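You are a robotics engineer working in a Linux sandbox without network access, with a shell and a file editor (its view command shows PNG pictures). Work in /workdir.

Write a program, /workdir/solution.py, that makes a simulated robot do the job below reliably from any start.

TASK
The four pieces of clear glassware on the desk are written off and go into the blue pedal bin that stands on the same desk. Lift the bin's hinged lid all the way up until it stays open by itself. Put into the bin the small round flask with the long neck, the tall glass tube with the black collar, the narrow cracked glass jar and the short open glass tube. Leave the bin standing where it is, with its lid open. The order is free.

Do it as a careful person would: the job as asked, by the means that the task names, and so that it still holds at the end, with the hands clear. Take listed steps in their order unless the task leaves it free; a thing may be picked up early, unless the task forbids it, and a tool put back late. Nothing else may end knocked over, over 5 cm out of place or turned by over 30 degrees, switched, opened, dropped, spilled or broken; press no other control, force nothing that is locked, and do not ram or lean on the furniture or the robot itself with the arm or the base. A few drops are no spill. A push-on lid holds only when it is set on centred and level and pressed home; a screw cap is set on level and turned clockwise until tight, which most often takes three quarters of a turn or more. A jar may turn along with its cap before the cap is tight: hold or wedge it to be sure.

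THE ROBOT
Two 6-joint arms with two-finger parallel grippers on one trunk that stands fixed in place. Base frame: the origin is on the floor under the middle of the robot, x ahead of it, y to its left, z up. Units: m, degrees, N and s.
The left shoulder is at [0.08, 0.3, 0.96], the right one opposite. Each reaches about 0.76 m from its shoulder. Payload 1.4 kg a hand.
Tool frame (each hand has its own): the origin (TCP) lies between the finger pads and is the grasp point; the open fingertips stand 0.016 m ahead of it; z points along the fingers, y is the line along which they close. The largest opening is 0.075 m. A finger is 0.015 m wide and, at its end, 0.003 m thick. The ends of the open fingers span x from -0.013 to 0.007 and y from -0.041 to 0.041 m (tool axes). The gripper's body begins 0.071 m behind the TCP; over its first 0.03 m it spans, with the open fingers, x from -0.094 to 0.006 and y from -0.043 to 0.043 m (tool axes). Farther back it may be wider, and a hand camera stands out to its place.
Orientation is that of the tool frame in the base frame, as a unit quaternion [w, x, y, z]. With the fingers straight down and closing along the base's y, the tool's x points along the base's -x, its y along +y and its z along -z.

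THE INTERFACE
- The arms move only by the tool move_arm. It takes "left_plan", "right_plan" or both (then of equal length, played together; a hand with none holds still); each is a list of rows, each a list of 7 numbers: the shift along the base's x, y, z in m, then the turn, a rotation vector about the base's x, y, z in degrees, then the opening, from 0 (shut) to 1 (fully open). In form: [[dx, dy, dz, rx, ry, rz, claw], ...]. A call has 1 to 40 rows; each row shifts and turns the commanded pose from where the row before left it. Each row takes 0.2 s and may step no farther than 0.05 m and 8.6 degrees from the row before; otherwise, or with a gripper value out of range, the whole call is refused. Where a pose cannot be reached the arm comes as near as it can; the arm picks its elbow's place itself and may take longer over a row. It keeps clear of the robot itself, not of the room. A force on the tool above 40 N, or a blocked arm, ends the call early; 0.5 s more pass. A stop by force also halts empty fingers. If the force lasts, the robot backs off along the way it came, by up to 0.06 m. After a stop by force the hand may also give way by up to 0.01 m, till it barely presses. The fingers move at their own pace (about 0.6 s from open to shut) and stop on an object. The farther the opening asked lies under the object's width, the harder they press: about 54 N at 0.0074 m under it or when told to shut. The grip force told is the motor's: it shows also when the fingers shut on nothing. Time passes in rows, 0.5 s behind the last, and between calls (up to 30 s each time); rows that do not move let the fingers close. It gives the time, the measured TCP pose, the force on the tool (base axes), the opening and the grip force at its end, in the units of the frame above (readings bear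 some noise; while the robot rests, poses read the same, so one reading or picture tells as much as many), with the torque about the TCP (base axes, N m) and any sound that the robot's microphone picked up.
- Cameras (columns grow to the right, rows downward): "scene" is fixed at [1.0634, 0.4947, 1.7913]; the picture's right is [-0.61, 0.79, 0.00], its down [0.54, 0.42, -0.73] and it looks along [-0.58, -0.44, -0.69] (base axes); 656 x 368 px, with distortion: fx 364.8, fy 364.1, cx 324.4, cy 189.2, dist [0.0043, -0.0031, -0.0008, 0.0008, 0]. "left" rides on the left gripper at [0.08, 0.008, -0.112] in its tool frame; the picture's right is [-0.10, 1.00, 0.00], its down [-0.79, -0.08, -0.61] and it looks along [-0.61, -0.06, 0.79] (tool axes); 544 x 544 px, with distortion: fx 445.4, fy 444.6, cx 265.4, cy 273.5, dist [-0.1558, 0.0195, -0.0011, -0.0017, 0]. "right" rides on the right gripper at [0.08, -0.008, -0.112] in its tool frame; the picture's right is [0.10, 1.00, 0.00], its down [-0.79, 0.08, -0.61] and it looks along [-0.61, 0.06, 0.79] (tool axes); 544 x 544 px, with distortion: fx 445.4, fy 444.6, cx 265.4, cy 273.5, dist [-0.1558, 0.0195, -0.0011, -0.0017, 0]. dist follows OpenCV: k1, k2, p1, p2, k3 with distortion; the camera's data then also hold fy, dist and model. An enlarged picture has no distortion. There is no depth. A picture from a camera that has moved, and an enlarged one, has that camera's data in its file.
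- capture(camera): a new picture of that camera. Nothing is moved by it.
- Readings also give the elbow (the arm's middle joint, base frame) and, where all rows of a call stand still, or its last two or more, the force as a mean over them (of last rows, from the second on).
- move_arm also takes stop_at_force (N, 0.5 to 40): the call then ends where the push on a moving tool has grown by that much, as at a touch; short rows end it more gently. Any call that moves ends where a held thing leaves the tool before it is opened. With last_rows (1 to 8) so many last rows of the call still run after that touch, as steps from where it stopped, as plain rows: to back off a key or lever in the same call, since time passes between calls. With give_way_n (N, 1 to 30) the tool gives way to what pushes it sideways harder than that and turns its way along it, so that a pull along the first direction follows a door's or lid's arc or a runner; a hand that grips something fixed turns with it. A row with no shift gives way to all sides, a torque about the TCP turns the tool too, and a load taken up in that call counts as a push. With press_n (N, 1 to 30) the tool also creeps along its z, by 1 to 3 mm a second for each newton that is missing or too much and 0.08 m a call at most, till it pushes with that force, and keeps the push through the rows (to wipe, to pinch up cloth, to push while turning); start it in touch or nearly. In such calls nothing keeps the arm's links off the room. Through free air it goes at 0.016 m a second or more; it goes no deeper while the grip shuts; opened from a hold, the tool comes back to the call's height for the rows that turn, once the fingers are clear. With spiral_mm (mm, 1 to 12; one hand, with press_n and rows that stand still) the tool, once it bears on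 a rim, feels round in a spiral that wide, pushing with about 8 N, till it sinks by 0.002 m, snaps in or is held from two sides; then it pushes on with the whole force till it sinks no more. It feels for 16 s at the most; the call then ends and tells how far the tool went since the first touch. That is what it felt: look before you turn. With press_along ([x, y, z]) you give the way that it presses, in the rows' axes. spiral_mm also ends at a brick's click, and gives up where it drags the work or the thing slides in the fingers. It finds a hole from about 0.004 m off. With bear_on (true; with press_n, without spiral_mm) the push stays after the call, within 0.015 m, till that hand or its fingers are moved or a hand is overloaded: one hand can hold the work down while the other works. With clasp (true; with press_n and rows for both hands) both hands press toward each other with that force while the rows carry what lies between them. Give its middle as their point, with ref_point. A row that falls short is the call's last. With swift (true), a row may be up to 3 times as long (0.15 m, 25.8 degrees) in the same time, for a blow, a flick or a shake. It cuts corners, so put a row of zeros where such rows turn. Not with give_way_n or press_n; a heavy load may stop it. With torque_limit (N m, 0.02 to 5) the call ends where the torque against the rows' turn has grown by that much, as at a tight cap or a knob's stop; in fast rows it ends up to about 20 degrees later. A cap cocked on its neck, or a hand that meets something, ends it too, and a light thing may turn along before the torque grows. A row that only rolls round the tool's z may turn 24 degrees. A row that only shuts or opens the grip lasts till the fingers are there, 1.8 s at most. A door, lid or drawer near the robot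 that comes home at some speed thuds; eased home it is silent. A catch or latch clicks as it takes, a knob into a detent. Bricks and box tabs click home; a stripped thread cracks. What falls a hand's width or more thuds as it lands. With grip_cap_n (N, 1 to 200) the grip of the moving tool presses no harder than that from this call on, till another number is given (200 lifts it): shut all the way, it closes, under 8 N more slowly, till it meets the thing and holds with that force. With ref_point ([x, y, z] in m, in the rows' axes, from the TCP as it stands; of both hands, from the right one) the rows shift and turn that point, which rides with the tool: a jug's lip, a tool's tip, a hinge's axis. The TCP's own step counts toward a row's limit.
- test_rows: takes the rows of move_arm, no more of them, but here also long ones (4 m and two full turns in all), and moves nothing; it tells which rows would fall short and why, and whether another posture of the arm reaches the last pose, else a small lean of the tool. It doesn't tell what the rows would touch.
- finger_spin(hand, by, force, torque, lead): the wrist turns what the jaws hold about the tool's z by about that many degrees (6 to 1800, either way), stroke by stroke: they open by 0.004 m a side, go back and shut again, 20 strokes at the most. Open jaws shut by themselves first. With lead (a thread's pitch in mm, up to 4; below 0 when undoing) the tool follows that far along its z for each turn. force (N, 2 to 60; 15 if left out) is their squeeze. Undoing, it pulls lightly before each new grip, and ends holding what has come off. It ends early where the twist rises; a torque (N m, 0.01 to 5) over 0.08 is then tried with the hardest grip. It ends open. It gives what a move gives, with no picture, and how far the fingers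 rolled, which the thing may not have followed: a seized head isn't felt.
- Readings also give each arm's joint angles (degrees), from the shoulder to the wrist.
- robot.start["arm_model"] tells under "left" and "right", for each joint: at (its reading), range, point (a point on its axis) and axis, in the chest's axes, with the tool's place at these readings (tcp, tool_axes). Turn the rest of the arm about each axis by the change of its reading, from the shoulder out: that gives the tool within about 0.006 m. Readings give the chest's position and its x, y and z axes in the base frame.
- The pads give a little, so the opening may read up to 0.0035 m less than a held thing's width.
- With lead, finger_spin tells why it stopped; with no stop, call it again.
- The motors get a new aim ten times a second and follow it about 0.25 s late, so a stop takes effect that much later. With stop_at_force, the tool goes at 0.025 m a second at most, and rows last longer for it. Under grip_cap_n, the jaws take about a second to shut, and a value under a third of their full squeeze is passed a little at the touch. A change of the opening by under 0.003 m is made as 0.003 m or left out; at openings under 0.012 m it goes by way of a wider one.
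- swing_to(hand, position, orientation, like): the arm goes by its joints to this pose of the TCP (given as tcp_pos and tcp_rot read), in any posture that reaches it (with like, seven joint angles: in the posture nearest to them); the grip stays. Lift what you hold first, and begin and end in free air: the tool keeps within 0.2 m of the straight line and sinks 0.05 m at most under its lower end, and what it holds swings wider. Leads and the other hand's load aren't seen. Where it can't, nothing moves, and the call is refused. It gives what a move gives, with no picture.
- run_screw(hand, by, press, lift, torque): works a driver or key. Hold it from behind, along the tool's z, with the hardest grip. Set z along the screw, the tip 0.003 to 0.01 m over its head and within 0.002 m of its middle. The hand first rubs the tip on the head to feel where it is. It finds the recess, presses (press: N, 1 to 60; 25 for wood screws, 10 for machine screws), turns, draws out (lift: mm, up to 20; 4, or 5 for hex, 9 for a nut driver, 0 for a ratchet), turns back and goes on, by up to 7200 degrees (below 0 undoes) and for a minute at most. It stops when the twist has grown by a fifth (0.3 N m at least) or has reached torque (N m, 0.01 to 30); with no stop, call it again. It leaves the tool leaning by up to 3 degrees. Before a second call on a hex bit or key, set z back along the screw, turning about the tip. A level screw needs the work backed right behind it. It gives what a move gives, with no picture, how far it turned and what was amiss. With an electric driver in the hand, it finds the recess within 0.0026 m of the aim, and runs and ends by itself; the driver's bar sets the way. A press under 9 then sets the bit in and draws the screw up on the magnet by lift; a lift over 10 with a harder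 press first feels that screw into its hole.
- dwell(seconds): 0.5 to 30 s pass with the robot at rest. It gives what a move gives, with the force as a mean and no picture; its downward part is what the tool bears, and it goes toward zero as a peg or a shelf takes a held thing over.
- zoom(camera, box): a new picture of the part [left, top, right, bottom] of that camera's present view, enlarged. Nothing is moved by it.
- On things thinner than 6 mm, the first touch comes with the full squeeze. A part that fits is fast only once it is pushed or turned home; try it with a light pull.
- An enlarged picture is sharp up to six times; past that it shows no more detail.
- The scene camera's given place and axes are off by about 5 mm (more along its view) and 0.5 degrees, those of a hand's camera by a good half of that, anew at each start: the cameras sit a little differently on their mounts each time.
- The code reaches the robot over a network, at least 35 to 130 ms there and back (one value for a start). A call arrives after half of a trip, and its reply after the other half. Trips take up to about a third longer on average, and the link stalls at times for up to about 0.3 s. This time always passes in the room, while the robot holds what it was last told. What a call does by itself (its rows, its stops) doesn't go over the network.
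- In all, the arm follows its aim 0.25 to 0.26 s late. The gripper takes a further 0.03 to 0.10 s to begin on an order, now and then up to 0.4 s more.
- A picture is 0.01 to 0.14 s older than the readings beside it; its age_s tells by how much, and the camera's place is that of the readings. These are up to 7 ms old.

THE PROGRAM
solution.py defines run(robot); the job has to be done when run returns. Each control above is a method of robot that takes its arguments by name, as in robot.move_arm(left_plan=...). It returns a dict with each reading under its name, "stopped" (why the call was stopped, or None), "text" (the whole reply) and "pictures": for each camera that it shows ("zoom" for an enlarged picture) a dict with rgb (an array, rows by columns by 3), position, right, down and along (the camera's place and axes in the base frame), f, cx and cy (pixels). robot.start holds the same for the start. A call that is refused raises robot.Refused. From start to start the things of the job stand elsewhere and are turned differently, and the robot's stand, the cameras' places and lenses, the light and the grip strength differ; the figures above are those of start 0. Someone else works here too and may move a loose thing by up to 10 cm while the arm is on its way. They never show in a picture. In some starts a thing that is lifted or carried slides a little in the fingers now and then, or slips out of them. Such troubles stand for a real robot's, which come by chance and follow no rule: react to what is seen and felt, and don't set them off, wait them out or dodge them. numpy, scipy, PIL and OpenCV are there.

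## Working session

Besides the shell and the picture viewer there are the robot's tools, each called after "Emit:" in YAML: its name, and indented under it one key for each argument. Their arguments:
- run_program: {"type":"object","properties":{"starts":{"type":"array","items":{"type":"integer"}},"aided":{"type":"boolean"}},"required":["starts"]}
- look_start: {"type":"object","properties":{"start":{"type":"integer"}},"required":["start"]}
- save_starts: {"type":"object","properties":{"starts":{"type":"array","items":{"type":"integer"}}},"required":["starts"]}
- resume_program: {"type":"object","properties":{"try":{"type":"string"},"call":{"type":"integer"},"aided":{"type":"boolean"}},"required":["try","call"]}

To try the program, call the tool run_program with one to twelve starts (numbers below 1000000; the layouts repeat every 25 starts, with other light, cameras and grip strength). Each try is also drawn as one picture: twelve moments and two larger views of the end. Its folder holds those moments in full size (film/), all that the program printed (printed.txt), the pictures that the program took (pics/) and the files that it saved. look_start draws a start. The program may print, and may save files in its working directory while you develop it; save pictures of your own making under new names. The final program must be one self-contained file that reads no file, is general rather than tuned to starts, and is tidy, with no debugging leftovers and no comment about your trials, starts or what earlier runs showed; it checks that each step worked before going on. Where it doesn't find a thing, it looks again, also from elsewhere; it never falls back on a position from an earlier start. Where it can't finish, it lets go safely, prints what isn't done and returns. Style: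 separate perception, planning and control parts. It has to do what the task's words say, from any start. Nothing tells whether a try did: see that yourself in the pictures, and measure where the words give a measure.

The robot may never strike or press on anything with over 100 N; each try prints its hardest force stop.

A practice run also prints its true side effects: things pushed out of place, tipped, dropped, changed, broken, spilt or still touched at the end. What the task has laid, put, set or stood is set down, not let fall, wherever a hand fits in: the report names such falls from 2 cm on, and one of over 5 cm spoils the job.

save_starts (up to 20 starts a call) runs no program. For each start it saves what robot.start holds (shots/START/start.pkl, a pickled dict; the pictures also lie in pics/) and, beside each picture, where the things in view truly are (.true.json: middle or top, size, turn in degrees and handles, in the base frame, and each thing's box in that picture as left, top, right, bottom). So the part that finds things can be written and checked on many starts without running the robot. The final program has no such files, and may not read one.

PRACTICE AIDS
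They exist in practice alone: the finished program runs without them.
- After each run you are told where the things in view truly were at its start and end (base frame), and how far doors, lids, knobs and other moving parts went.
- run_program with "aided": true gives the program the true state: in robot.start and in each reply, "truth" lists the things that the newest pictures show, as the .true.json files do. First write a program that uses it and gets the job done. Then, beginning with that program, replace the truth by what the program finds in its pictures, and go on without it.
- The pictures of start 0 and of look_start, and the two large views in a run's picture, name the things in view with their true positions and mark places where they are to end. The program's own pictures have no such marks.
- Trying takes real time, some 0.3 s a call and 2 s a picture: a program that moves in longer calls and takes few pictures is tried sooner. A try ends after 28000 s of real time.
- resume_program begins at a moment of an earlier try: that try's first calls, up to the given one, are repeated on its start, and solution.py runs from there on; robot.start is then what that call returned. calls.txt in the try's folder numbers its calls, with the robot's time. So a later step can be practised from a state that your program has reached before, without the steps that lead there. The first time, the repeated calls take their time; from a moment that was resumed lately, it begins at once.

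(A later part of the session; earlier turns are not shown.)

```bash
cd /workdir; cat dev/p1b.py dev/p4.py
```

```text
# ----------------------------------------------------------------------------
# Perception: the robot's cameras
# ----------------------------------------------------------------------------

LEAST_SCORE, SURE_SCORE = 0.5, 0.85     # of a piece that shows, and of one that is beyond doubt


def read_pose(reading, hand):
    w, x, y, z = reading[hand + "_tcp_rot"]
    return np.array(reading[hand + "_tcp_pos"]), Rotation.from_quat([x, y, z, w]).as_matrix()


class Eyes:
    """Takes pictures, and keeps the estimate of the bin and of the cameras' errors."""

    def __init__(self, robot):
        self.robot = robot
        start = robot.start
        self.mounts = {hand: mount_error(View(start["pictures"][hand]), *read_pose(start, hand),
                                         start[hand + "_opening"]) for hand in HANDS}
        self.calibration = Calibration()
        self.scene = None           # the latest picture of the scene camera
        self.scene_foot = None      # the bin's foot as that camera places it
        self.heading = self.lid = 0.0
        self.contents = {}          # the pieces in the bin by kind, measured from its foot

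    @property
    def bin(self):
        foot = self.calibration.foot
        return Bin(foot, self.heading, self.lid, tuple(piece.moved(foot) for piece in self.contents.values()))

    def take(self, camera):
        return View(self.robot.capture(camera=camera)["pictures"][camera])

    def watch_bin(self):
        """Follow the bin in the scene camera; gives how far it has moved."""
        view = self.take("scene")
        foot, score = fit_bin_foot(view, DESK_Z)
        if score < 0.1:
            raise Failed("the scene camera does not show the bin")
        moved = 0.0 if self.scene_foot is None else norm(foot - self.scene_foot)
        if self.scene_foot is None:
            self.calibration.place_bin(foot, 0.014)
            self.scene_foot = foot
        elif moved > 0.0025:
            self.calibration.place_bin(self.bin.foot + foot - self.scene_foot, 0.001 + 0.05 * moved)
            self.scene_foot = foot
        view.move(self.bin.foot - foot)
        self.scene = view
        return moved

    def watch_lid(self, *other_views):
        """Measure the lid in the latest scene picture and these others."""
        seen, score = fit_lid([self.scene, *other_views], self.bin)
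        if score > 0.2:
            self.heading, self.lid = seen.heading, seen.lid

    def raw_view(self, arm):
        """The hand camera's picture, placed by the arm's readings, with an empty hand masked out."""
        view, (tcp, axes) = self.take(arm.hand), read_pose(arm.reading, arm.hand)
        view.move(axes @ self.mounts[arm.hand])
        balls = arm.body.tool_balls()[:2 * len(FINGER_BALLS)]
        for finger in () if arm.load else (balls[0::2], balls[1::2]):
            view.hide(tcp + finger[:, :3] @ axes.T, finger[:, 3] - 0.002)
        view.hidden[int(0.76 * len(view.hidden)):] = 1
        return view

    def hand_view(self, arm):
        """The hand camera's picture, in its true place beside the fingers."""
        view = self.raw_view(arm)
        view.move(*reading_error(arm.hand, arm.read_joints, self.calibration.offsets(arm.hand)))
        return view

    def sight_bin(self, arm, edge):
        """Refine the calibration from this hand's view of the bin; gives whether it showed, and the view."""
        view, hand, q = self.raw_view(arm), arm.hand, arm.read_joints
        showed = self.calibration.observe(view, hand, q, edge)
        view.move(*reading_error(hand, q, self.calibration.offsets(hand), self.calibration.slack(hand)))
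        return showed, view

    def expect_in_bin(self, piece):
        self.contents[piece.kind] = piece.moved(-self.bin.foot)

    def look_into_bin(self, arm):
        """Find the bin's contents with this hand's camera; one that does not show keeps its place."""
        _, view = self.sight_bin(arm, RIM_EDGE)
        bin_, candidates = self.bin, []
        for piece in bin_.contents:
            found = [fit_resting(view, piece, (0.008, 0.008, 0.002), 2.0 if piece.upright else 6.0)]
            if piece.upright and found[0][1] < SURE_SCORE:
                found.append(fit_leaning(view, found[0][0], bin_.floor))
            for lying in (False, True):
                if max(score for _, score in found) < SURE_SCORE:
                    found += find_pieces(view, [piece.kind], bin_.covers, bin_.floor, (0.1, 0.1), lying)
            candidates += [(seen, score + 0.2 * np.exp(-norm(seen.middle - piece.middle) / 0.03))
                           for seen, score in found]
        for piece in distinct(view.place, candidates, LEAST_SCORE).values():
            self.expect_in_bin(piece)

    @staticmethod
    def resting_piece(view, guesses, spread):
        """The guess that this view bears out best, in its true place; None if it shows none of them."""
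        seen, score = max((fit_resting(view, piece, spread, 1.2 if piece.upright else 6.0) for piece in guesses),
                          key=lambda fit: fit[1])
        return seen if score > 0.8 * LEAST_SCORE else None

    def held_piece(self, arm):
        """How the hand's piece sits now, in the tool frame; None if the picture does not tell."""
        view, (tcp, axes) = self.hand_view(arm), arm.pose
        piece, fits = arm.load.moved(tcp, axes), []
        outward = piece.axis * np.sign((piece.middle - tcp) @ piece.axis)
        for slid in (0.0, 0.012, 0.024, 0.036, -0.012):
            seen, score = fit_held(view, piece.moved(slid * outward), tcp, axes)
            if overhang_of(held(seen, tcp, axes)) > -0.012:
                fits.append((seen, score - 4 * norm(seen.middle - piece.middle)))
                if score > SURE_SCORE:
                    break
        seen, score = max(fits, key=lambda fit: fit[1], default=(None, 0.0))
        return held(seen, tcp, axes) if score > LEAST_SCORE else None

    def find_on_desk(self, view, kinds, middle, reach, lying):
        """Scored candidates for these pieces round a place on the desk."""
        bin_ = self.bin
        found = find_pieces(view, kinds, lambda places: ~bin_.covers(places),
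                            np.array([*middle[:2], bin_.foot[2]]), reach, lying)
        return [(piece, score - 0.2 * lying) for piece, score in found]

    def scan(self, kinds, lying):
        """Candidates for these pieces from enlarged scene pictures of the desk round the bin."""
        found, reach = [], np.array([0.2, 0.13, 0.0])
        for y in (-0.36, -0.12, 0.12, 0.36):
            middle = self.bin.foot + [0.05, y, 0.0]
            view = self.overview(middle - reach - 0.03 * UP, middle + reach + 0.17 * UP)
            found += self.find_on_desk(view, kinds, middle, reach[:2], lying)
        return found

    def overview(self, low, high):
        """The scene camera's picture, enlarged round the box between two corners."""
        corners = stack(*np.meshgrid(*zip(low, high))).reshape(-1, 3)
        pixels = np.clip(self.scene.project(corners), 0, self.scene.rgb.shape[1::-1])
        box = [int(edge) for edge in (*pixels.min(0), *pixels.max(0))]
        if min(box[2] - box[0], box[3] - box[1]) < 20:
            return self.scene
        view = View(self.robot.zoom(camera="scene", box=box)["pictures"]["zoom"])
        view.move(self.bin.foot - self.scene_foot)
        return view


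# ----------------------------------------------------------------------------
# Control: the job
# ----------------------------------------------------------------------------

LID_OPEN = 87.0             # least angle of a lid that is all the way up, as the cameras show it
SEARCH_PLACES = (0.03, 0.24), (0.1, 0.38), (-0.06, 0.36), (0.17, 0.17)      # ahead of and beside the bin
SEARCHES = 3                # for one piece, before it is given up
SURE_OVERHANG = 0.01        # of a piece that is safe to carry even though it has slid


class Job:
    def __init__(self, robot):
        self.eyes = Eyes(robot)
        self.arms = {hand: Arm(robot, hand, self.eyes.calibration) for hand in HANDS}
        self.pieces = {}            # those known to be on the desk, by kind
        self.binned = {}            # how far each of the others had to fall in the bin
        self.sought = Counter()     # how often each has been looked for in vain
        self.dead_ends = 0          # how often no piece had a route
        self.origin = None          # where the piece in hand was taken
        self.knows_mouth = set()    # the hands that have measured the bin's mouth

    @property
    def missing(self):
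        carried = [arm.load.kind for arm in self.arms.values() if arm.load]
        return [kind for kind in KINDS if kind not in [*self.pieces, *self.binned, *carried]]

    @property
    def wanted(self):
        """The missing pieces that are still worth looking for."""
        return [kind for kind in self.missing if self.sought[kind] < SEARCHES]

    def world(self, arm, cautious=False):
        idle = self.arms[other_hand(arm.hand)]
        unseen = max([kind.length for kind in self.missing if cautious], default=0.0)
        return World(self.eyes.bin, tuple(self.pieces.values()), arm_rods(idle.body, idle.joints), unseen)

    def park(self, arm):
        arm.retrace()
        arm.travel(self.world(arm), PARKED)

    def point_camera(self, arm, target, distance, dip, turn=0.0, roll=0.0):
        world = self.world(arm, cautious=True)
        yaw = bearing(arm.hand, target) + turn
        arm.travel(world, plan_view(world, arm.body, target, distance, yaw, dip, roll))

    def watch_bin(self):
        if self.eyes.watch_bin() > 0.012:
            self.knows_mouth.clear()

    def watch_lid(self, *other_views):
        self.watch_bin()
        self.eyes.watch_lid(*other_views)

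    # Finding things

    def calibrate(self, arm):
        """Look at the bin with the wrist in different postures."""
        sightings = 0
        for turn, dip, roll in ((0, 10, 0), (25, 25, 70), (-20, 25, -70), (15, 5, -35), (-15, 15, 35)):
            if sightings < 3:
                with suppress(Failed):
                    self.point_camera(arm, self.eyes.bin.foot + 0.28 * UP, 0.37, dip, turn, roll)
                    sightings += self.eyes.sight_bin(arm, BODY_EDGE)[0]
        self.park(arm)

    def measure_mouth(self, arm):
        """Look at the open bin's rim from above, with the wrist rolled different ways."""
        sightings = 0
        for dip, roll in ((70, -100), (60, 0), (70, 100), (70, 45), (70, -45)):
            if sightings < 3:
                with suppress(Failed):
                    self.point_camera(arm, self.eyes.bin.foot + BIN_HEIGHT * UP, 0.25, dip, roll=roll)
                    sightings += self.eyes.sight_bin(arm, RIM_EDGE)[0]
        if sightings < 2:
            self.calibrate(arm)
            raise Failed(f"the {arm.hand} camera does not show the bin's rim")
        self.knows_mouth.add(arm.hand)
        self.peek(arm)

    def peek(self, arm):
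        """See what lies in the bin."""
        with suppress(Failed):
            arm.travel(self.world(arm), plan_peek(self.world(arm), arm.body))
            self.eyes.look_into_bin(arm)

    def take_in(self, view, candidates):
        known = [(piece, 5.0) for piece in self.pieces.values()]
        self.pieces = distinct(view.place, known + candidates, LEAST_SCORE)

    def search(self):
        """Find the missing pieces: with the scene camera first, then with the hands' cameras."""
        for lying in (False, True):
            if self.wanted:
                self.take_in(self.eyes.scene, self.eyes.scan(self.wanted, lying))
        for (x, y), arm in product(SEARCH_PLACES, self.arms.values()):
            if self.wanted:
                side = np.sign(arm_base(arm.hand)[1])
                target = self.eyes.bin.foot + [x, side * y, 0.05]
                with suppress(Failed):
                    self.point_camera(arm, target, 0.42, 45, turn=-20 * side)
                    self.search_view(self.eyes.hand_view(arm), target, 0.25)
                self.park(arm)
        self.sought.update(self.missing)

    def search_view(self, view, middle, reach):
        for lying in (False, True):
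            self.take_in(view, self.eyes.find_on_desk(view, self.wanted, middle, (reach, reach), lying))

    # The lid

    def push_lid(self, arm, bite):
        """One stroke of the lid, with the fingertips `bite` nearer the bin than planned."""
        arm.set_opening(0.0)
        stroke = plan_lid_stroke(self.world(arm), arm.hand)
        if stroke is None:
            raise Failed(f"the {arm.hand} hand does not reach the lid")
        arm.travel(self.world(arm), joints_for(arm.hand, *stroke.ready_pose(self.eyes.bin, 0.06)))
        for away in (0.025, -bite):
            arm.slide(*stroke.ready_pose(self.eyes.bin, away), TOUCH_STEP)
        if norm(arm.miss) > 0.003:
            arm.slide(*stroke.ready_pose(self.eyes.bin, -bite), TOUCH_STEP)
        bin_ = self.eyes.bin
        for angles in (np.linspace(0, 30, 16), np.linspace(30, LID_STOP + 2, 33)):
            arm.follow(joints_for(arm.hand, *stroke.pose(bin_, angles)), TOUCH_STEP)
            self.watch_lid()
            if self.eyes.lid < 15:
                raise Failed("the lid did not rise")
        arm.slide(arm.pose[0] + bin_.to_base(np.array([-0.03, -0.06, 0.0])) - bin_.foot)
        arm.trail = []

    def check_lid(self, arm):
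        """Measure the lid's angle with the scene camera and, along the hinge, with the hand's."""
        self.point_camera(arm, self.eyes.bin.to_base(HINGE + 0.08 * UP), 0.45, 0)
        self.watch_lid(self.eyes.hand_view(arm))

    def open_lid(self):
        for attempt in range(4):
            if self.eyes.lid >= LID_OPEN:
                return
            strokes = [plan_lid_stroke(self.world(arm), arm.hand) for arm in self.arms.values()]
            strokes = sorted(filter(None, strokes), key=lambda stroke: stroke.cost)
            if not strokes:
                break
            arm = self.arms[strokes[-1 if attempt == 3 else 0].hand]
            try:
                self.push_lid(arm, 0.002 * attempt)
                self.check_lid(arm)
            except Failed as trouble:
                print("Trouble:", trouble)
                arm.retrace()
                self.calibrate(arm)
                self.watch_lid()
            self.park(arm)
        if self.eyes.lid < LID_OPEN:
            raise Failed("the lid does not open")

    # The pieces

    def inspect(self, arm, kind):
        """Measure a piece from near by; if it is not in its place, look round for it."""
        piece = self.pieces[kind]
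        self.point_camera(arm, piece.middle, 0.3, 30 if piece.upright else 55)
        view = self.eyes.hand_view(arm)
        alike = [other for other in KINDS if other.radius(0.0) == kind.radius(0.0) and other not in self.binned]
        seen = self.eyes.resting_piece(view, [replace(piece, kind=other) for other in alike], (0.01, 0.01, 0.003))
        del self.pieces[kind]
        if seen is None:
            self.search_view(view, piece.middle, 0.15)
            raise Failed(f"the {kind.name} is not where it was")
        if seen.kind in self.pieces:
            self.pieces[kind] = replace(self.pieces[seen.kind], kind=kind)
        self.pieces[seen.kind] = seen
        if seen.kind is not kind:
            raise Failed(f"the {seen.kind.name} was taken for the {kind.name}")

    def track(self, arm, kind, spread):
        piece = self.eyes.resting_piece(self.eyes.hand_view(arm), [self.pieces[kind]], spread)
        if piece is None:
            raise Failed(f"the {arm.hand} camera has lost the {kind.name}")
        self.pieces[kind] = piece
        return piece

    def pick(self, arm, kind, hold):
        """Take a piece off the desk, steering by the hand's camera."""
        arm.set_opening(MAX_OPENING)
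        self.inspect(arm, kind)
        grasp = plan_grasp(self.world(arm), arm.hand, self.pieces[kind], hold)
        if grasp is None:
            raise Failed(f"the {kind.name} cannot be taken as planned")
        arm.travel(self.world(arm), joints_for(arm.hand, *grasp.pose(self.pieces[kind], STAND_OFF)))
        arm.slide(*grasp.pose(self.track(arm, kind, (0.007, 0.007, 0.004)), 0.025))
        for attempt in range(5):
            tcp, axes = grasp.pose(self.track(arm, kind, (0.004, 0.004, 0.003)))
            if norm(tcp - arm.pose[0]) < 0.0025 + 0.0008 * attempt:
                break
            arm.slide(tcp, axes, TOUCH_STEP)
        load = held(self.pieces[kind], *arm.pose)
        arm.set_opening(0.0)
        if abs(arm.opening - hold.body(arm.hand, kind).opening) > 0.006:
            arm.set_opening(MAX_OPENING)
            raise Failed(f"the fingers missed the {kind.name}")
        arm.load = load.moved(np.array([0.0, -load.middle[1], 0.0]))
        self.origin = self.pieces.pop(kind)
        arm.slide(arm.pose[0] + LIFT * UP)
        arm.trail = []
        self.check_load(arm)
        if overhang_of(arm.load) < min(max(hold.overhang - 0.009, -0.004), SURE_OVERHANG) and self.origin.upright:
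            self.stand(arm, self.origin)
            raise Failed(f"the {kind.name} has slid to the fingers' ends")

    def check_load(self, arm):
        """Measure how the piece sits in the hand."""
        arm.load = self.eyes.held_piece(arm) or arm.load

    def stand(self, arm, spot):
        """Stand the hand's piece on the desk."""
        world, kind = self.world(arm), spot.kind
        grasp = plan_placing(world, arm.body, spot)
        if grasp is None:
            raise Failed(f"no place to stand the {kind.name}")
        tcp, axes = grasp
        arm.travel(world, joints_for(arm.hand, tcp + LIFT * UP, axes))
        self.check_load(arm)
        tcp, axes = plan_placing(world, arm.body, spot) or grasp
        arm.lower(joints_for(arm.hand, tcp + np.outer([0.025, 0.015, 0.004], UP), axes), world.desk - 0.002)
        piece = arm.load.moved(*arm.pose)
        arm.let_go(MAX_OPENING)
        self.pieces[kind] = Piece(kind, np.array([*piece.foot[:2], world.desk]))
        arm.slide(arm.pose[0] - STAND_OFF * arm.pose[1][:, 2])
        arm.trail = []

    def set_in(self, arm, attempt):
        """Take the hand's piece down into the bin and let go of it there."""
        kind = arm.load.kind
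        arm.travel(self.world(arm), plan_descents(self.eyes.bin, arm.body, not self.pieces)[0].path[0])
        self.watch_bin()
        if arm.hand not in self.knows_mouth:
            raise Failed("the bin has been moved")
        self.check_load(arm)
        descents = plan_descents(self.eyes.bin, arm.body, not self.pieces)
        landing, path, _ = descents[attempt % len(descents)]
        levels, bin_ = arm.level(path), landing.bin
        free = ((levels > max(bin_.floor[2] + STANDING_HEIGHT, landing.level + 0.04))
                & (camera_height(arm.body, path) > bin_.foot[2] + BIN_HEIGHT + 0.035))
        clear = np.clip(free.sum(), 2, len(path) - 2)
        arm.travel(self.world(arm), path[0])
        arm.follow(path[1:clear], NEAR_STEP)
        arm.lower(path[clear:], landing.stop_level(levels[-1]))
        if landing.support and landing.fall(arm.body, arm.joints) < 0.012:
            arm.centre(path[-1], landing.support.mouth)
        fall, placed = landing.fall(arm.body, arm.joints), landing.placed(arm.body, arm.joints)
        if not landing.takes(arm.body, arm.joints):
            raise Failed(f"the {kind.name} has not come to where it was to stand")
        arm.let_go(landing.released(arm.body).opening)
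        self.binned[kind] = max(fall, 0.0)
        self.eyes.expect_in_bin(placed)

    def deliver(self, arm):
        """Set the hand's piece down in the bin and look in; failing that, stand it on the desk again."""
        for attempt in range(3):
            if arm.load and arm.hand in self.knows_mouth:
                self.attempt(self.set_in, arm, attempt)
                arm.retrace()
        if arm.load:
            self.put_back(arm)
        self.watch_bin()
        self.peek(arm)

    def put_back(self, arm):
        """Stand the hand's piece where it was taken, or on a free spot near by."""
        origin = Piece(arm.load.kind, np.array([*self.origin.middle[:2], self.eyes.bin.foot[2]]))
        spots = sorted(free_spots(self.world(arm), origin), key=lambda pair: pair[1])
        for spot in [origin, *(spot for spot, _ in spots)]:
            if arm.load and plan_placing(self.world(arm), arm.body, spot):
                self.stand(arm, spot)

    def move_one(self):
        """Take one piece into the bin, or to a place from which it can go in."""
        arm = next((arm for arm in self.arms.values() if arm.load), None)
        if arm:
            return self.deliver(arm)
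        self.watch_lid()
        self.open_lid()
        self.search()
        route = next_route({hand: self.world(arm) for hand, arm in self.arms.items()})
        if route is None:
            self.pieces.clear()
            self.dead_ends += 1
            raise Failed("no piece is found within reach")
        arm, kind = self.arms[route.grasp.hand], route.piece.kind
        self.pieces[kind] = route.piece
        if route.spot is None and arm.hand not in self.knows_mouth:
            self.measure_mouth(arm)
        self.pick(arm, kind, route.grasp.hold)
        if route.spot:
            self.stand(arm, route.spot)
        else:
            self.deliver(arm)

    # The whole job

    def prepare(self):
        for arm in self.arms.values():
            if self.eyes.scene is None:
                arm.follow(np.linspace(arm.joints, PARKED, 30), FREE_STEP)
                arm.trail = []
            else:
                self.park(arm)
        self.watch_lid()
        self.take_in(self.eyes.scene, self.eyes.scan(self.missing, lying=False))
        for hand in reversed(HANDS):
            self.calibrate(self.arms[hand])
        self.search()

    def attempt(self, step, *arguments):
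        """Run a step, and tell whether it worked."""
        try:
            step(*arguments)
            return True
        except Failed as trouble:
            print("Trouble:", trouble)
            if isinstance(trouble, Slipped) and self.eyes.bin.covers(trouble.piece.middle):
                piece, floor = trouble.piece, self.eyes.bin.floor[2]
                self.binned[piece.kind] = min(piece.foot[2], piece.mouth[2]) - floor
                self.eyes.expect_in_bin(Piece(piece.kind, np.array([*piece.middle[:2], floor])))
            return False

    def run(self):
        if not any(self.attempt(self.prepare) for _ in range(3)):
            return print("Not done: the bin was not found, and nothing was touched.")
        failures = 0
        for _ in range(20):
            if len(self.binned) < len(KINDS) and failures < 8 and self.dead_ends < 3:
                failures += not self.attempt(self.move_one)
                for arm in self.arms.values():
                    self.attempt(self.park, arm)
        for arm in self.arms.values():
            if arm.load:
                self.attempt(self.put_back, arm)
            self.attempt(self.park, arm)
        self.attempt(self.watch_lid)
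        self.attempt(self.open_lid)
        self.report()

    def report(self):
        for kind in KINDS:
            if kind in self.binned:
                tipped = "" if self.eyes.contents[kind].upright else " It has tipped over."
                print(f"The {kind.name} is in the bin, let go from {1000 * self.binned[kind]:.0f} mm.{tipped}")
            else:
                print(f"Not done: the {kind.name} is not in the bin.")
        print("The lid stands open." if self.eyes.lid >= LID_OPEN else "Not done: the lid is not all the way up.")


def run(robot):
    Job(robot).run()
```

```bash
cd /workdir; cat dev/p3.py dev/x.py dev/load.py dev/s.sh dev/ed.py mk
```

```text
# ----------------------------------------------------------------------------
# Control: one arm
# ----------------------------------------------------------------------------

FREE_STEP, CARRY_STEP, NEAR_STEP, TOUCH_STEP = 0.044, 0.034, 0.018, 0.009       # metres a row
GRIP_FORCE = 30.0
FRICTION = np.array([0.19, 0.63, 0.28, 0.28, 0.25, 0.3])    # by which each moving joint trails its command
LOAD_SAG = np.array([0.0, -0.2, -0.43, -0.2, 0.0, 0.0])     # and by which it gives under a piece
LEAST_ELBOW = 22.0          # a straighter arm is beyond what the robot follows
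DRAW_IN = np.array([0.0, -0.489, 1.0, -0.511, 0.0, 0.0])    # bends the elbow, with the wrist kept in line
SINK = np.array([0.0, 110.0, 0.0, -110.0, 0.0, 0.0])        # lowers the tool, per metre


def drawn_in(q, elbow):
    """These postures with the elbow bent at least so far."""
    return q + np.maximum(elbow - q[..., 2:3], 0) * DRAW_IN


def in_line(q, other):
    """A posture with its elbow brought near the other's; the robot holds the tool's pose, not the elbow."""
    apart = other[2] - q[2]
    return q + (apart - np.clip(apart, -0.5, 0.5)) * DRAW_IN


class Arm:
    """Moves one arm through true postures, making up for its readings' errors and its friction."""

    def __init__(self, robot, hand, calibration):
        self.robot, self.hand, self.calibration = robot, hand, calibration
        self.reading = robot.start
        self.claw = min(self.opening / MAX_OPENING, 1.0)
        self.load = None
        self.trail = []             # postures passed since the last planned move through free air
        self.adrift = False         # whether the robot has changed the commanded pose by itself
        self.bias = np.zeros(6)     # what else the joints have been found to trail by
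        self.rest()

    def rest(self):
        """Take the pose that is read as the one commanded and wanted."""
        self.command = read_pose(self.reading, self.hand)
        self.goal = self.joints

    @property
    def angles(self):
        return self.reading[self.hand + "_joint angles"]

    @property
    def overstretched(self):
        """Whether the elbow has gone through the straight, from where the arm cannot draw in."""
        return self.angles[3] < ELBOW_BEND + 2

    @property
    def read_joints(self):
        """The posture, with the elbow on its usual side, that puts the tool where it is read."""
        swing, shoulder, _, elbow, bend, side, roll = self.angles
        mirror = -1 if self.hand == "left" else 1
        q = np.array([mirror * swing, shoulder, elbow, bend, mirror * (side - 90), mirror * roll])
        return drawn_in(q, 2 * ELBOW_BEND - elbow)

    @property
    def joints(self):
        return self.read_joints + self.calibration.offsets(self.hand)

    @property
    def pose(self):
        return tool_pose(self.hand, self.joints)

    @property
    def sag(self):
        return self.bias + LOAD_SAG * (self.load is not None)

    @property
    def lag(self):
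        aim = joints_for(self.hand, *self.command) - self.sag
        return aim - in_line(self.read_joints, aim)

    @property
    def miss(self):
        """From where the tool was last sent to where it has got."""
        return self.pose[0] - tool_pose(self.hand, self.goal)[0]

    @property
    def opening(self):
        return self.reading[self.hand + "_opening"]

    @property
    def body(self):
        return Body(self.hand, self.opening, self.load)

    def send(self, rows, **options):
        for first in range(0, len(rows), 40):
            plan = [[*map(float, row), float(self.claw)] for row in rows[first:first + 40]]
            try:
                self.reading = self.robot.move_arm(**{self.hand + "_plan": plan}, **options)
            except self.robot.Refused as refusal:
                raise Failed(f"a move of the {self.hand} arm was refused: {refusal}") from refusal
            stopped = self.reading["stopped"]
            if stopped or "out of reach" in self.reading["text"]:
                self.command, self.adrift = read_pose(self.reading, self.hand), True
            if stopped:
                self.goal = self.joints
            if self.load and ("left the tool" in (stopped or "") or self.opening < self.load.kind.radius(1.0)):
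                piece, self.load = self.load.moved(*self.pose), None
                raise Slipped(piece)
            if stopped:
                raise Stopped(f"the {self.hand} arm stopped: {stopped}")

    def rows_through(self, places, turns):
        """The rows that take the commanded pose through these poses."""
        turns = Rotation.from_matrix(np.concatenate([self.command[1][None], turns]))
        return np.hstack([np.diff(places, axis=0, prepend=[self.command[0]]),
                          (turns[1:] * turns[:-1].inv()).as_rotvec(degrees=True)])

    def command_poses(self, places, turns):
        rows, self.command = self.rows_through(places, turns), (places[-1], turns[-1])
        self.send(rows)

    def run_through(self, aims, step):
        """Command these joint readings one after the other at `step` a row, easing in and out."""
        places, turns = tool_pose(self.hand, drawn_in(aims, LEAST_ELBOW))
        rows = self.rows_through(places, turns)
        progress = np.cumsum([0, *np.maximum(norm(rows[:, :3]), norm(rows[:, 3:]) / 190) / step + 1e-6])
        count = int(progress[-1]) + 3
        pace = np.minimum(np.minimum(np.arange(count), np.arange(count)[::-1]) + 1, 3)
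        marks = np.cumsum(pace) / pace.sum() * progress[-1]
        places, turns = np.vstack([self.command[0], places]), [self.command[1], *turns]
        self.command_poses(np.column_stack([np.interp(marks, progress, column) for column in places.T]),
                           Slerp(progress, Rotation.from_matrix(turns))(marks).as_matrix())

    def swing(self, q):
        """Command the pose of joint readings near the present ones outright, and not as a step."""
        tcp, axes = tool_pose(self.hand, q)
        with suppress(self.robot.Refused):
            self.reading = self.robot.swing_to(
                hand=self.hand, position=tcp.tolist(), like=list(self.angles),
                orientation=np.roll(Rotation.from_matrix(axes).as_quat(), 1).tolist())
            self.rest()
            if not self.reading["stopped"]:
                self.command, self.adrift = (tcp, axes), False

    def recover(self):
        """In free air, make sure of the commanded pose and bring the elbow to its usual side.

        The elbow of a straight arm goes the way that the hand tips as it draws in.
        """
        bent = drawn_in(self.read_joints, 30.0)
        straight = bent + (ELBOW_BEND - bent[2]) * DRAW_IN - [0.0, 0.0, 0.0, 8.4, 0.0, 0.0]
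        for _ in range(6):
            if self.overstretched:
                self.swing(straight)
                places, turns = tool_pose(self.hand, np.array([straight] * 6 + [bent]))
                places[:-1] += 0.0015 * unit(places[0] - turns[0] @ WRIST_TO_TCP - arm_base(self.hand))
                self.command_poses(places, turns)
                self.goal = self.joints
        if self.overstretched:
            raise Failed(f"the {self.hand} elbow stays overstretched")
        if self.adrift:
            self.swing(bent)

    def follow(self, path, step):
        """Pass through these postures, leading each joint by what it trails in its direction."""
        self.trail += [self.goal, *path[:-1]]
        leads = [self.lag]
        for move in np.diff(path, axis=0, prepend=[in_line(self.joints, self.goal)]):
            leads.append(np.clip(leads[-1] + 3 * move, -FRICTION, FRICTION))
        self.goal = path[-1]
        self.run_through(path - self.calibration.offsets(self.hand) + leads[1:] + self.sag, step)
        if norm(self.miss) < 0.02:
            sideways = np.clip(self.goal - self.joints, -0.5, 0.5) * [1, 0, 0, 0, 1, 1]
            self.bias += 0.2 * (sideways + np.clip(self.miss[2], -0.006, 0.006) * SINK)

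    def travel(self, world, goal):
        """Go to a posture by a planned path; a stretched arm is first seen to draw in."""
        self.recover()
        if np.abs(goal - self.joints).max() < 2.0:
            return
        path = plan_path(world, self.body, self.joints, goal)[1:]
        for part in filter(len, np.split(path, [np.argmax(path[:, 2] > BENT_ELBOW)])):
            try:
                self.follow(part, CARRY_STEP if self.load else FREE_STEP)
            finally:
                self.trail = []
            if self.overstretched or norm(self.miss) > 0.03:
                self.goal = self.joints
                raise Failed(f"the {self.hand} arm did not arrive")

    def slide(self, tcp, axes=None, step=NEAR_STEP):
        """Go straight to a pose."""
        start, turn = self.pose
        turns = Rotation.from_matrix([turn, turn if axes is None else axes])
        share = np.linspace(0, 1, int(norm(tcp - start) / 0.008) + 2)[1:]
        self.follow(joints_for(self.hand, start + np.outer(share, tcp - start),
                               Slerp([0, 1], turns)(share).as_matrix()), step)

    def retrace(self):
        """Back out to where the last planned move ended."""
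        if self.trail:
            trail = np.array(self.trail)
            here = norm(tool_pose(self.hand, trail)[0] - self.pose[0]).argmin()
            try:
                self.follow(trail[here::-1], TOUCH_STEP)
            finally:
                self.trail = list(trail[:here + 1]) if self.reading["stopped"] else []

    def level(self, q=None):
        """The height of the load's lowest point, now or in these postures."""
        return lowest_point(self.body, self.joints if q is None else q)[1]

    def lower(self, path, level):
        """Take the load down this path and on to this level, or till something holds the hand up."""
        stages = np.split(path, range(len(path) - 1, 0, -3)[::-1])
        with suppress(Stopped):
            for stage in stages + [path[-1:] + sunk * SINK for sunk in (0.003, 0.006, 0.009, 0.012)]:
                above = self.level() - level
                if above < 0 or self.miss[2] > (0.005 if above < 0.008 else 0.009):
                    return
                self.follow(stage, TOUCH_STEP)

    def centre(self, last, mouth):
        """Lift the load off the mouth that it has met near the posture `last`, and bring it over its middle."""
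        tcp, axes = tool_pose(self.hand, last)
        tcp += (self.level() - self.level(last) + 0.002) * UP
        for attempt in range(5):
            aside = (lowest_point(self.body, self.joints)[0] - mouth) * [1, 1, 0]
            if norm(aside) < 0.0015 + 0.0003 * attempt:
                return
            tcp -= 0.7 * aside * (attempt > 0)
            for lift in (0.008, 0.0):
                self.follow(joints_for(self.hand, tcp, axes)[None] - lift * SINK, TOUCH_STEP)

    def let_go(self, opening):
        """Take the push off the load and open the fingers, at first by a little."""
        if self.miss[2] > 0.005:
            with suppress(Stopped):
                self.follow(self.goal[None] - (self.miss[2] - 0.003) * SINK, TOUCH_STEP)
        self.load = None
        self.set_opening(self.opening + 0.005, rows=2)
        self.set_opening(opening, rows=3)

    def set_opening(self, opening, rows=6):
        """Move the fingers; if a touch of the arm stops that, it also ends the push, so go on."""
        self.claw = float(np.clip(opening / MAX_OPENING, 0, 1))
        for _ in range(3):
            with suppress(Stopped):
                return self.send(np.zeros((rows, 6)), grip_cap_n=GRIP_FORCE)


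import pickle,time as _t
np.set_printoptions(precision=3,suppress=True,linewidth=170)
NAMES={FLASK:'volumetric flask',TALL_TUBE:'viscometer tube',JAR:'cracked jar',SHORT_TUBE:'corrosion tube'}
LOG=[];TR={};G={};TM={};MOVES=[]
def mm(v): return (np.asarray(v)*1000).round().astype(int).tolist()
def keep(tag,v,**kw):
    LOG.append(dict(tag=tag,view={**v.__dict__,'channels':{},'rgb':cv2.imencode('.jpg',v.rgb.astype(np.uint8),[1,96])[1]},**kw))
class Spy:
    def __init__(s,r): s.r=r;s.start=r.start;s.n=0;s.Refused=r.Refused
    def __getattr__(s,k):
        def f(**kw):
            t0=_t.time();o=getattr(s.r,k)(**kw);s.n+=1;TM[k]=TM.get(k,0)+_t.time()-t0;G['T']=o.get('time_s',G.get('T'))
            for t in o.get('truth') or (): TR[t['name']]=t
            if o.get('heard'): print('   heard',o['heard'],'call',s.n)
            if 'out of reach' in o.get('text',''): print('   OUT OF REACH call',s.n)
            if o.get('stopped'): print('   STOP',o['stopped'][:90],'call',s.n)
            return o
        return f
def wrap(cls,name,after=None,before=None):
    f=getattr(cls,name)
    def g(self,*a,**k):
        if before: before(self,*a,**k)
        r=f(self,*a,**k)
        if after: after(self,r,*a,**k)
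        return r
    setattr(cls,name,g)
def true_mid(kind):
    t=TR.get(NAMES[kind]);return np.array(t['centre']) if t else np.full(3,0.)
_fp=fit_piece;QUIET=[0]
def fit_piece(view,guess,shifts,tilts,pivot):
    seen,score=_fp(view,guess,shifts,tilts,pivot)
    if not QUIET[0]:
        keep('fit',view,guess=(guess.kind.name,guess.foot,guess.axis),fit=(seen.foot,seen.axis),score=score);L=guess.kind.length
        print('   fit#%d'%(len(LOG)-1),guess.kind.name[:5],'sc %.2f'%score,'moved',mm(seen.at(L)-guess.at(L)),'tilt %.1f'%np.degrees(norm(seen.axis-guess.axis)),'err',mm(seen.middle-true_mid(guess.kind)) if TR else '')
    return seen,score
_fs=find_pieces
def find_pieces(*a):
    q=QUIET[0];QUIET[0]=1;r=_fs(*a);QUIET[0]=q;return r
def _li(s,arm,f=Eyes.look_into_bin):
    QUIET[0]=1;_hv=s.sight_bin;vs=[]
    def sb(a,e): r=_hv(a,e);vs.append(r[1]);return r
    s.sight_bin=sb
    try: f(s,arm)
    finally: del s.sight_bin;QUIET[0]=0
    keep('peek',vs[-1],foot=s.bin.foot,contents=[(p.kind.name,p.foot,p.axis) for p in s.bin.contents])
    print('   peek#%d'%(len(LOG)-1),[(p.kind.name[:2],mm(p.foot-s.bin.floor),int(np.degrees(np.arccos(min(p.axis[2],1)))),mm(p.middle-true_mid(p.kind)) if TR else '') for p in s.bin.contents])
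Eyes.look_into_bin=_li
wrap(Calibration,'observe',lambda s,r,v,hand,q,edge:print('   bin',hand[0],'body' if edge is BODY_EDGE else 'rim','%d/%d'%s.debug,s.offsets(hand).round(1),mm(s.foot)),lambda s,v,hand,q,edge:keep('obs',v,hand=hand,q=q,body=edge is BODY_EDGE,mean=s.mean.copy(),cov=s.covariance.copy()))
wrap(Eyes,'watch_bin',lambda s,r:r>.0025 and print('   BIN moved %.1f'%(r*1e3),mm(TR['broken glass bin']['centre'][:2]) if TR else ''))
wrap(Job,'take_in',lambda s,r,v,c:print('   found',[(p.kind.name[:2],round(float(x),2)) for p,x in sorted(c,key=lambda p:-p[1])[:6]],'missing',[k.name[:2] for k in s.missing]))
def _snap():
    j=G['job'];e=j.eyes
    pk=lambda p:p and (p.kind.name,p.foot,p.axis)
    LOG.append(dict(tag='state',call=G['spy'].n,mounts=e.mounts,mean=e.calibration.mean,cov=e.calibration.covariance,scene_foot=e.scene_foot,heading=e.heading,lid=e.lid,pieces=[pk(p) for p in j.pieces.values()],binned={k.name:h for k,h in j.binned.items()},contents=[pk(p) for p in e.contents.values()],knows=set(j.knows_mouth),arms={h:(a.command,a.goal,a.bias,a.claw) for h,a in j.arms.items()}))
_nr=next_route
def next_route(w):
    r=_nr(w)
    if r: _snap();print('ROUTE',r.piece.kind.name,r.grasp.hand,r.grasp.hold.slant,r.grasp.hold.overhang,r.spot and r.spot.foot,'call',G['spy'].n,'T %.0f'%G['T'])
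    return r
wrap(Eyes,'watch_lid',lambda s,r,*a:print('   watch lid %.0f head %.0f'%(s.lid,s.heading)))
wrap(Job,'push_lid',before=lambda s,arm,b:print('LID',arm.hand,'call',G['spy'].n,'T %.0f'%G['T']))
wrap(Arm,'slide',lambda s,r,tcp,*a,**k:print('      slide err',mm(s.miss)))
wrap(Arm,'run_through',lambda s,r,aims,step:MOVES.append(dict(hand=s.hand,call=G['spy'].n,aims=aims[[0,len(aims)//2,max(len(aims)-3,0),max(len(aims)-2,0),-1]],read=s.read_joints,goal=s.goal,joints=s.joints,step=step,load=s.load is not None,force=s.reading[s.hand+'_force'])))
wrap(Arm,'set_opening',lambda s,r,o,**k:o==0 and print('   shut',s.opening,s.reading[s.hand+'_grasp_force']))
wrap(Job,'check_load',lambda s,r,arm:print('   load open %.1f'%(arm.opening*1e3),'over %.0f'%(overhang_of(arm.load)*1e3),'slant %.0f'%np.degrees(np.arctan2(-arm.load.axis[0],-arm.load.axis[2]))))
def _low(s,r,path,level):
    j=G['job'];b=j.eyes.bin;g=funnel_gaps(b,s.body,s.joints);k=np.argsort(g)[:3];kind=s.load.kind;site=lowest_point(s.body,s.joints)[0]-b.foot;inb=b.covers(site+b.foot);floor=b.floor[2] if inb else b.foot[2]
    if TR: s.robot.capture(camera=s.hand)
    print('   LOW',kind.name[:5],'h %d plan %d'%((s.level()-floor)*1e3,(s.level(path[-1])-floor)*1e3),'miss',mm(s.miss),*(('gap',k,mm(g[k]),'site',mm(site[:2]),'q',s.joints.round()) if inb else ()),'F',s.reading[s.hand+'_force'],'err',mm(s.load.moved(*s.pose).middle-true_mid(kind)) if TR else '','tilt %.0f'%np.degrees(np.arccos(abs((s.pose[1]@s.load.axis)[2]))),'call',G['spy'].n)
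wrap(Arm,'lower',_low)
wrap(Arm,'centre',lambda s,r,last,mouth:print('   LOW centred',((lowest_point(s.body,s.joints)[0]-mouth)*1e3).round(1),'call',G['spy'].n))
def run(robot):
    G['t0']=_t.time();G['spy']=Spy(robot);G['job']=Job(G['spy'])
    try: G['job'].run()
    finally: pickle.dump(LOG,open('log.pkl','wb'));pickle.dump(MOVES,open('moves.pkl','wb'));print('calls',G['spy'].n,{k:round(v) for k,v in TM.items()},'T %.0f'%G['T'],'cpu %.0f'%_t.process_time(),'t %.0f'%(_t.time()-G['t0']))
import pickle,glob,sys,time,json
exec(open('/workdir/dev/p0.py').read()+open('/workdir/dev/p1.py').read()+open('/workdir/dev/p1b.py').read()+open('/workdir/dev/p2.py').read())
np.set_printoptions(precision=3,suppress=True,linewidth=170)
NAMES={'volumetric flask':FLASK,'viscometer tube':TALL_TUBE,'cracked jar':JAR,'corrosion tube':SHORT_TUBE}
def load(run):
    D=pickle.load(open(f'/workdir/runs/{run}/data.pkl','rb'))
    for e in D['log']: e['pic']['rgb']=cv2.imdecode(e['pic']['rgb'],1)
    T=D['truth'];D['bin']=Bin(np.array([*T['broken glass bin']['centre'][:2],DESK_Z]))
    D['pieces']=[Piece(k,np.array([*T[n]['centre'][:2],DESK_Z])) for n,k in NAMES.items() if n in T]
    return D
def montage(ims,cols,path,w=None):
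    if w: ims=[cv2.resize(i,(w,int(i.shape[0]*w/i.shape[1])),interpolation=cv2.INTER_AREA) for i in ims]
    H=max(i.shape[0] for i in ims);W=max(i.shape[1] for i in ims);M=np.zeros((H*-(-len(ims)//cols),W*cols,3),np.uint8)
    for k,i in enumerate(ims): M[k//cols*H:k//cols*H+i.shape[0],k%cols*W:k%cols*W+i.shape[1]]=i if i.ndim==3 else i[...,None]
    cv2.imwrite(path,M)
def bgr(e): return np.ascontiguousarray(e['pic']['rgb'][...,::-1])
def pose_of(r,h):
    w,x,y,z=r[h+'_tcp_rot'];return np.array(r[h+'_tcp_pos']),Rotation.from_quat([x,y,z,w]).as_matrix()
def hand_view(e,opening=None):
    v=View(e['pic']);h=e['cam'];tcp,R=pose_of(e['reading'],h);balls=Body(h,e['reading'][h+'_opening']).tool_balls()[:2*len(FINGER_BALLS)]
    for k in(0,1): v.hide(tcp+balls[k::2,:3]@R.T,balls[k::2,3])
    return v,joints_for(h,tcp,R)
def mounts(s):
    S=pickle.load(open(f'/workdir/shots/{s}/start.pkl','rb'));return {h:mount_error(View(S['pictures'][h]),*pose_of(S,h),S[h+'_opening']) for h in HANDS}
def hand_view(e,M):
    v=View(e['pic']);h=e['cam'];tcp,R=pose_of(e['reading'],h);v.move(R@M[h]);balls=Body(h,e['reading'][h+'_opening']).tool_balls()[:2*len(FINGER_BALLS)]
    for k in(0,1): v.hide(tcp+balls[k::2,:3]@R.T,balls[k::2,3])
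    v.hidden[410:]=1
    return v,joints_for(h,tcp,R)
def calibrated(s):
    D=load(f'015_start{s}');c=Calibration();c.place_bin(D['bin'].foot,.0003);M=mounts(s)
    for e in D['log']:
        if e['tag']=='bin':
            v,q=hand_view(e,M);c.observe(v,e["cam"],q,BODY_EDGE)
    for e in D['log']:
        if e['cam'] in HANDS:
            v,q=hand_view(e,M);v.move(*reading_error(e['cam'],q,c.offsets(e['cam'])));e['view']=v
    return D
def layout(s):
    t=json.load(open(f'/workdir/shots/{s}/pics/000_scene.true.json'))['things']
    b=[x for x in t if x['name']=='broken glass bin'][0]
    return Bin(np.array([*b['centre'][:2],DESK_Z])),tuple(Piece(NAMES[x['name']],np.array([*x['centre'][:2],DESK_Z])) for x in t if x['name'] in NAMES)
def world_of(b,ps,h): return World(b,ps,arm_rods(Body(other_hand(h)),PARKED))
def views(run):
    L=pickle.load(open(f'/workdir/runs/{run}/log.pkl','rb'))
    for e in L:
        if 'view' in e:
            v=View.__new__(View);v.__dict__=e['view']
            if v.rgb.ndim<3: v.rgb=cv2.imdecode(v.rgb,1)
            v.rgb=v.rgb.astype(np.float32);e['view']=v
    return L
def dots(im,v,P,col=(0,0,255),r=1,S=1):
    for u in v.project(P): cv2.circle(im,tuple(((u+.5)*S-.5).round().astype(int).tolist()),r,col,-1)
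def img(v): return np.ascontiguousarray(v.rgb[...,::-1].astype(np.uint8))
#!/bin/bash
# summary of a run folder
grep -E "LOW|ROUTE|Trouble|BIN|STOP|REACH|load open|peek|LID|heard|calls|Error|File" runs/$1/printed.txt | sed -E 's/ gap \[[^]]*\]//; s/ q \[[^]]*\]//; s/ F \[[^]]*\]//; s/ with the collar//; s/\(\x27(..)\x27, \[([^]]*)\], ([0-9]+), [^)]*\)/\1(\2;\3)/g' | cut -c1-150 | awk '/load open/{printf "%s", (p?"":"     over") " " $5 "/" $7; p=1; next} {if(p)print ""; p=0; print}'
def sub(path, pairs):
    s=open(path).read()
    for a,b in pairs:
        assert s.count(a)==1,(path,a[:60],s.count(a))
        s=s.replace(a,b)
    open(path,'w').write(s)
def between(path,a,b):
    s=open(path).read();i=s.index(a);return s[i:s.index(b,i)]
#!/bin/bash
cd /workdir; cat dev/p0.py dev/p1.py dev/p1b.py dev/p2.py dev/p3.py dev/p4.py > solution.py; [ "$1" = x ] && cat dev/x.py >> solution.py; python3 -c "import ast;ast.parse(open('solution.py').read())"; wc -l solution.py
```

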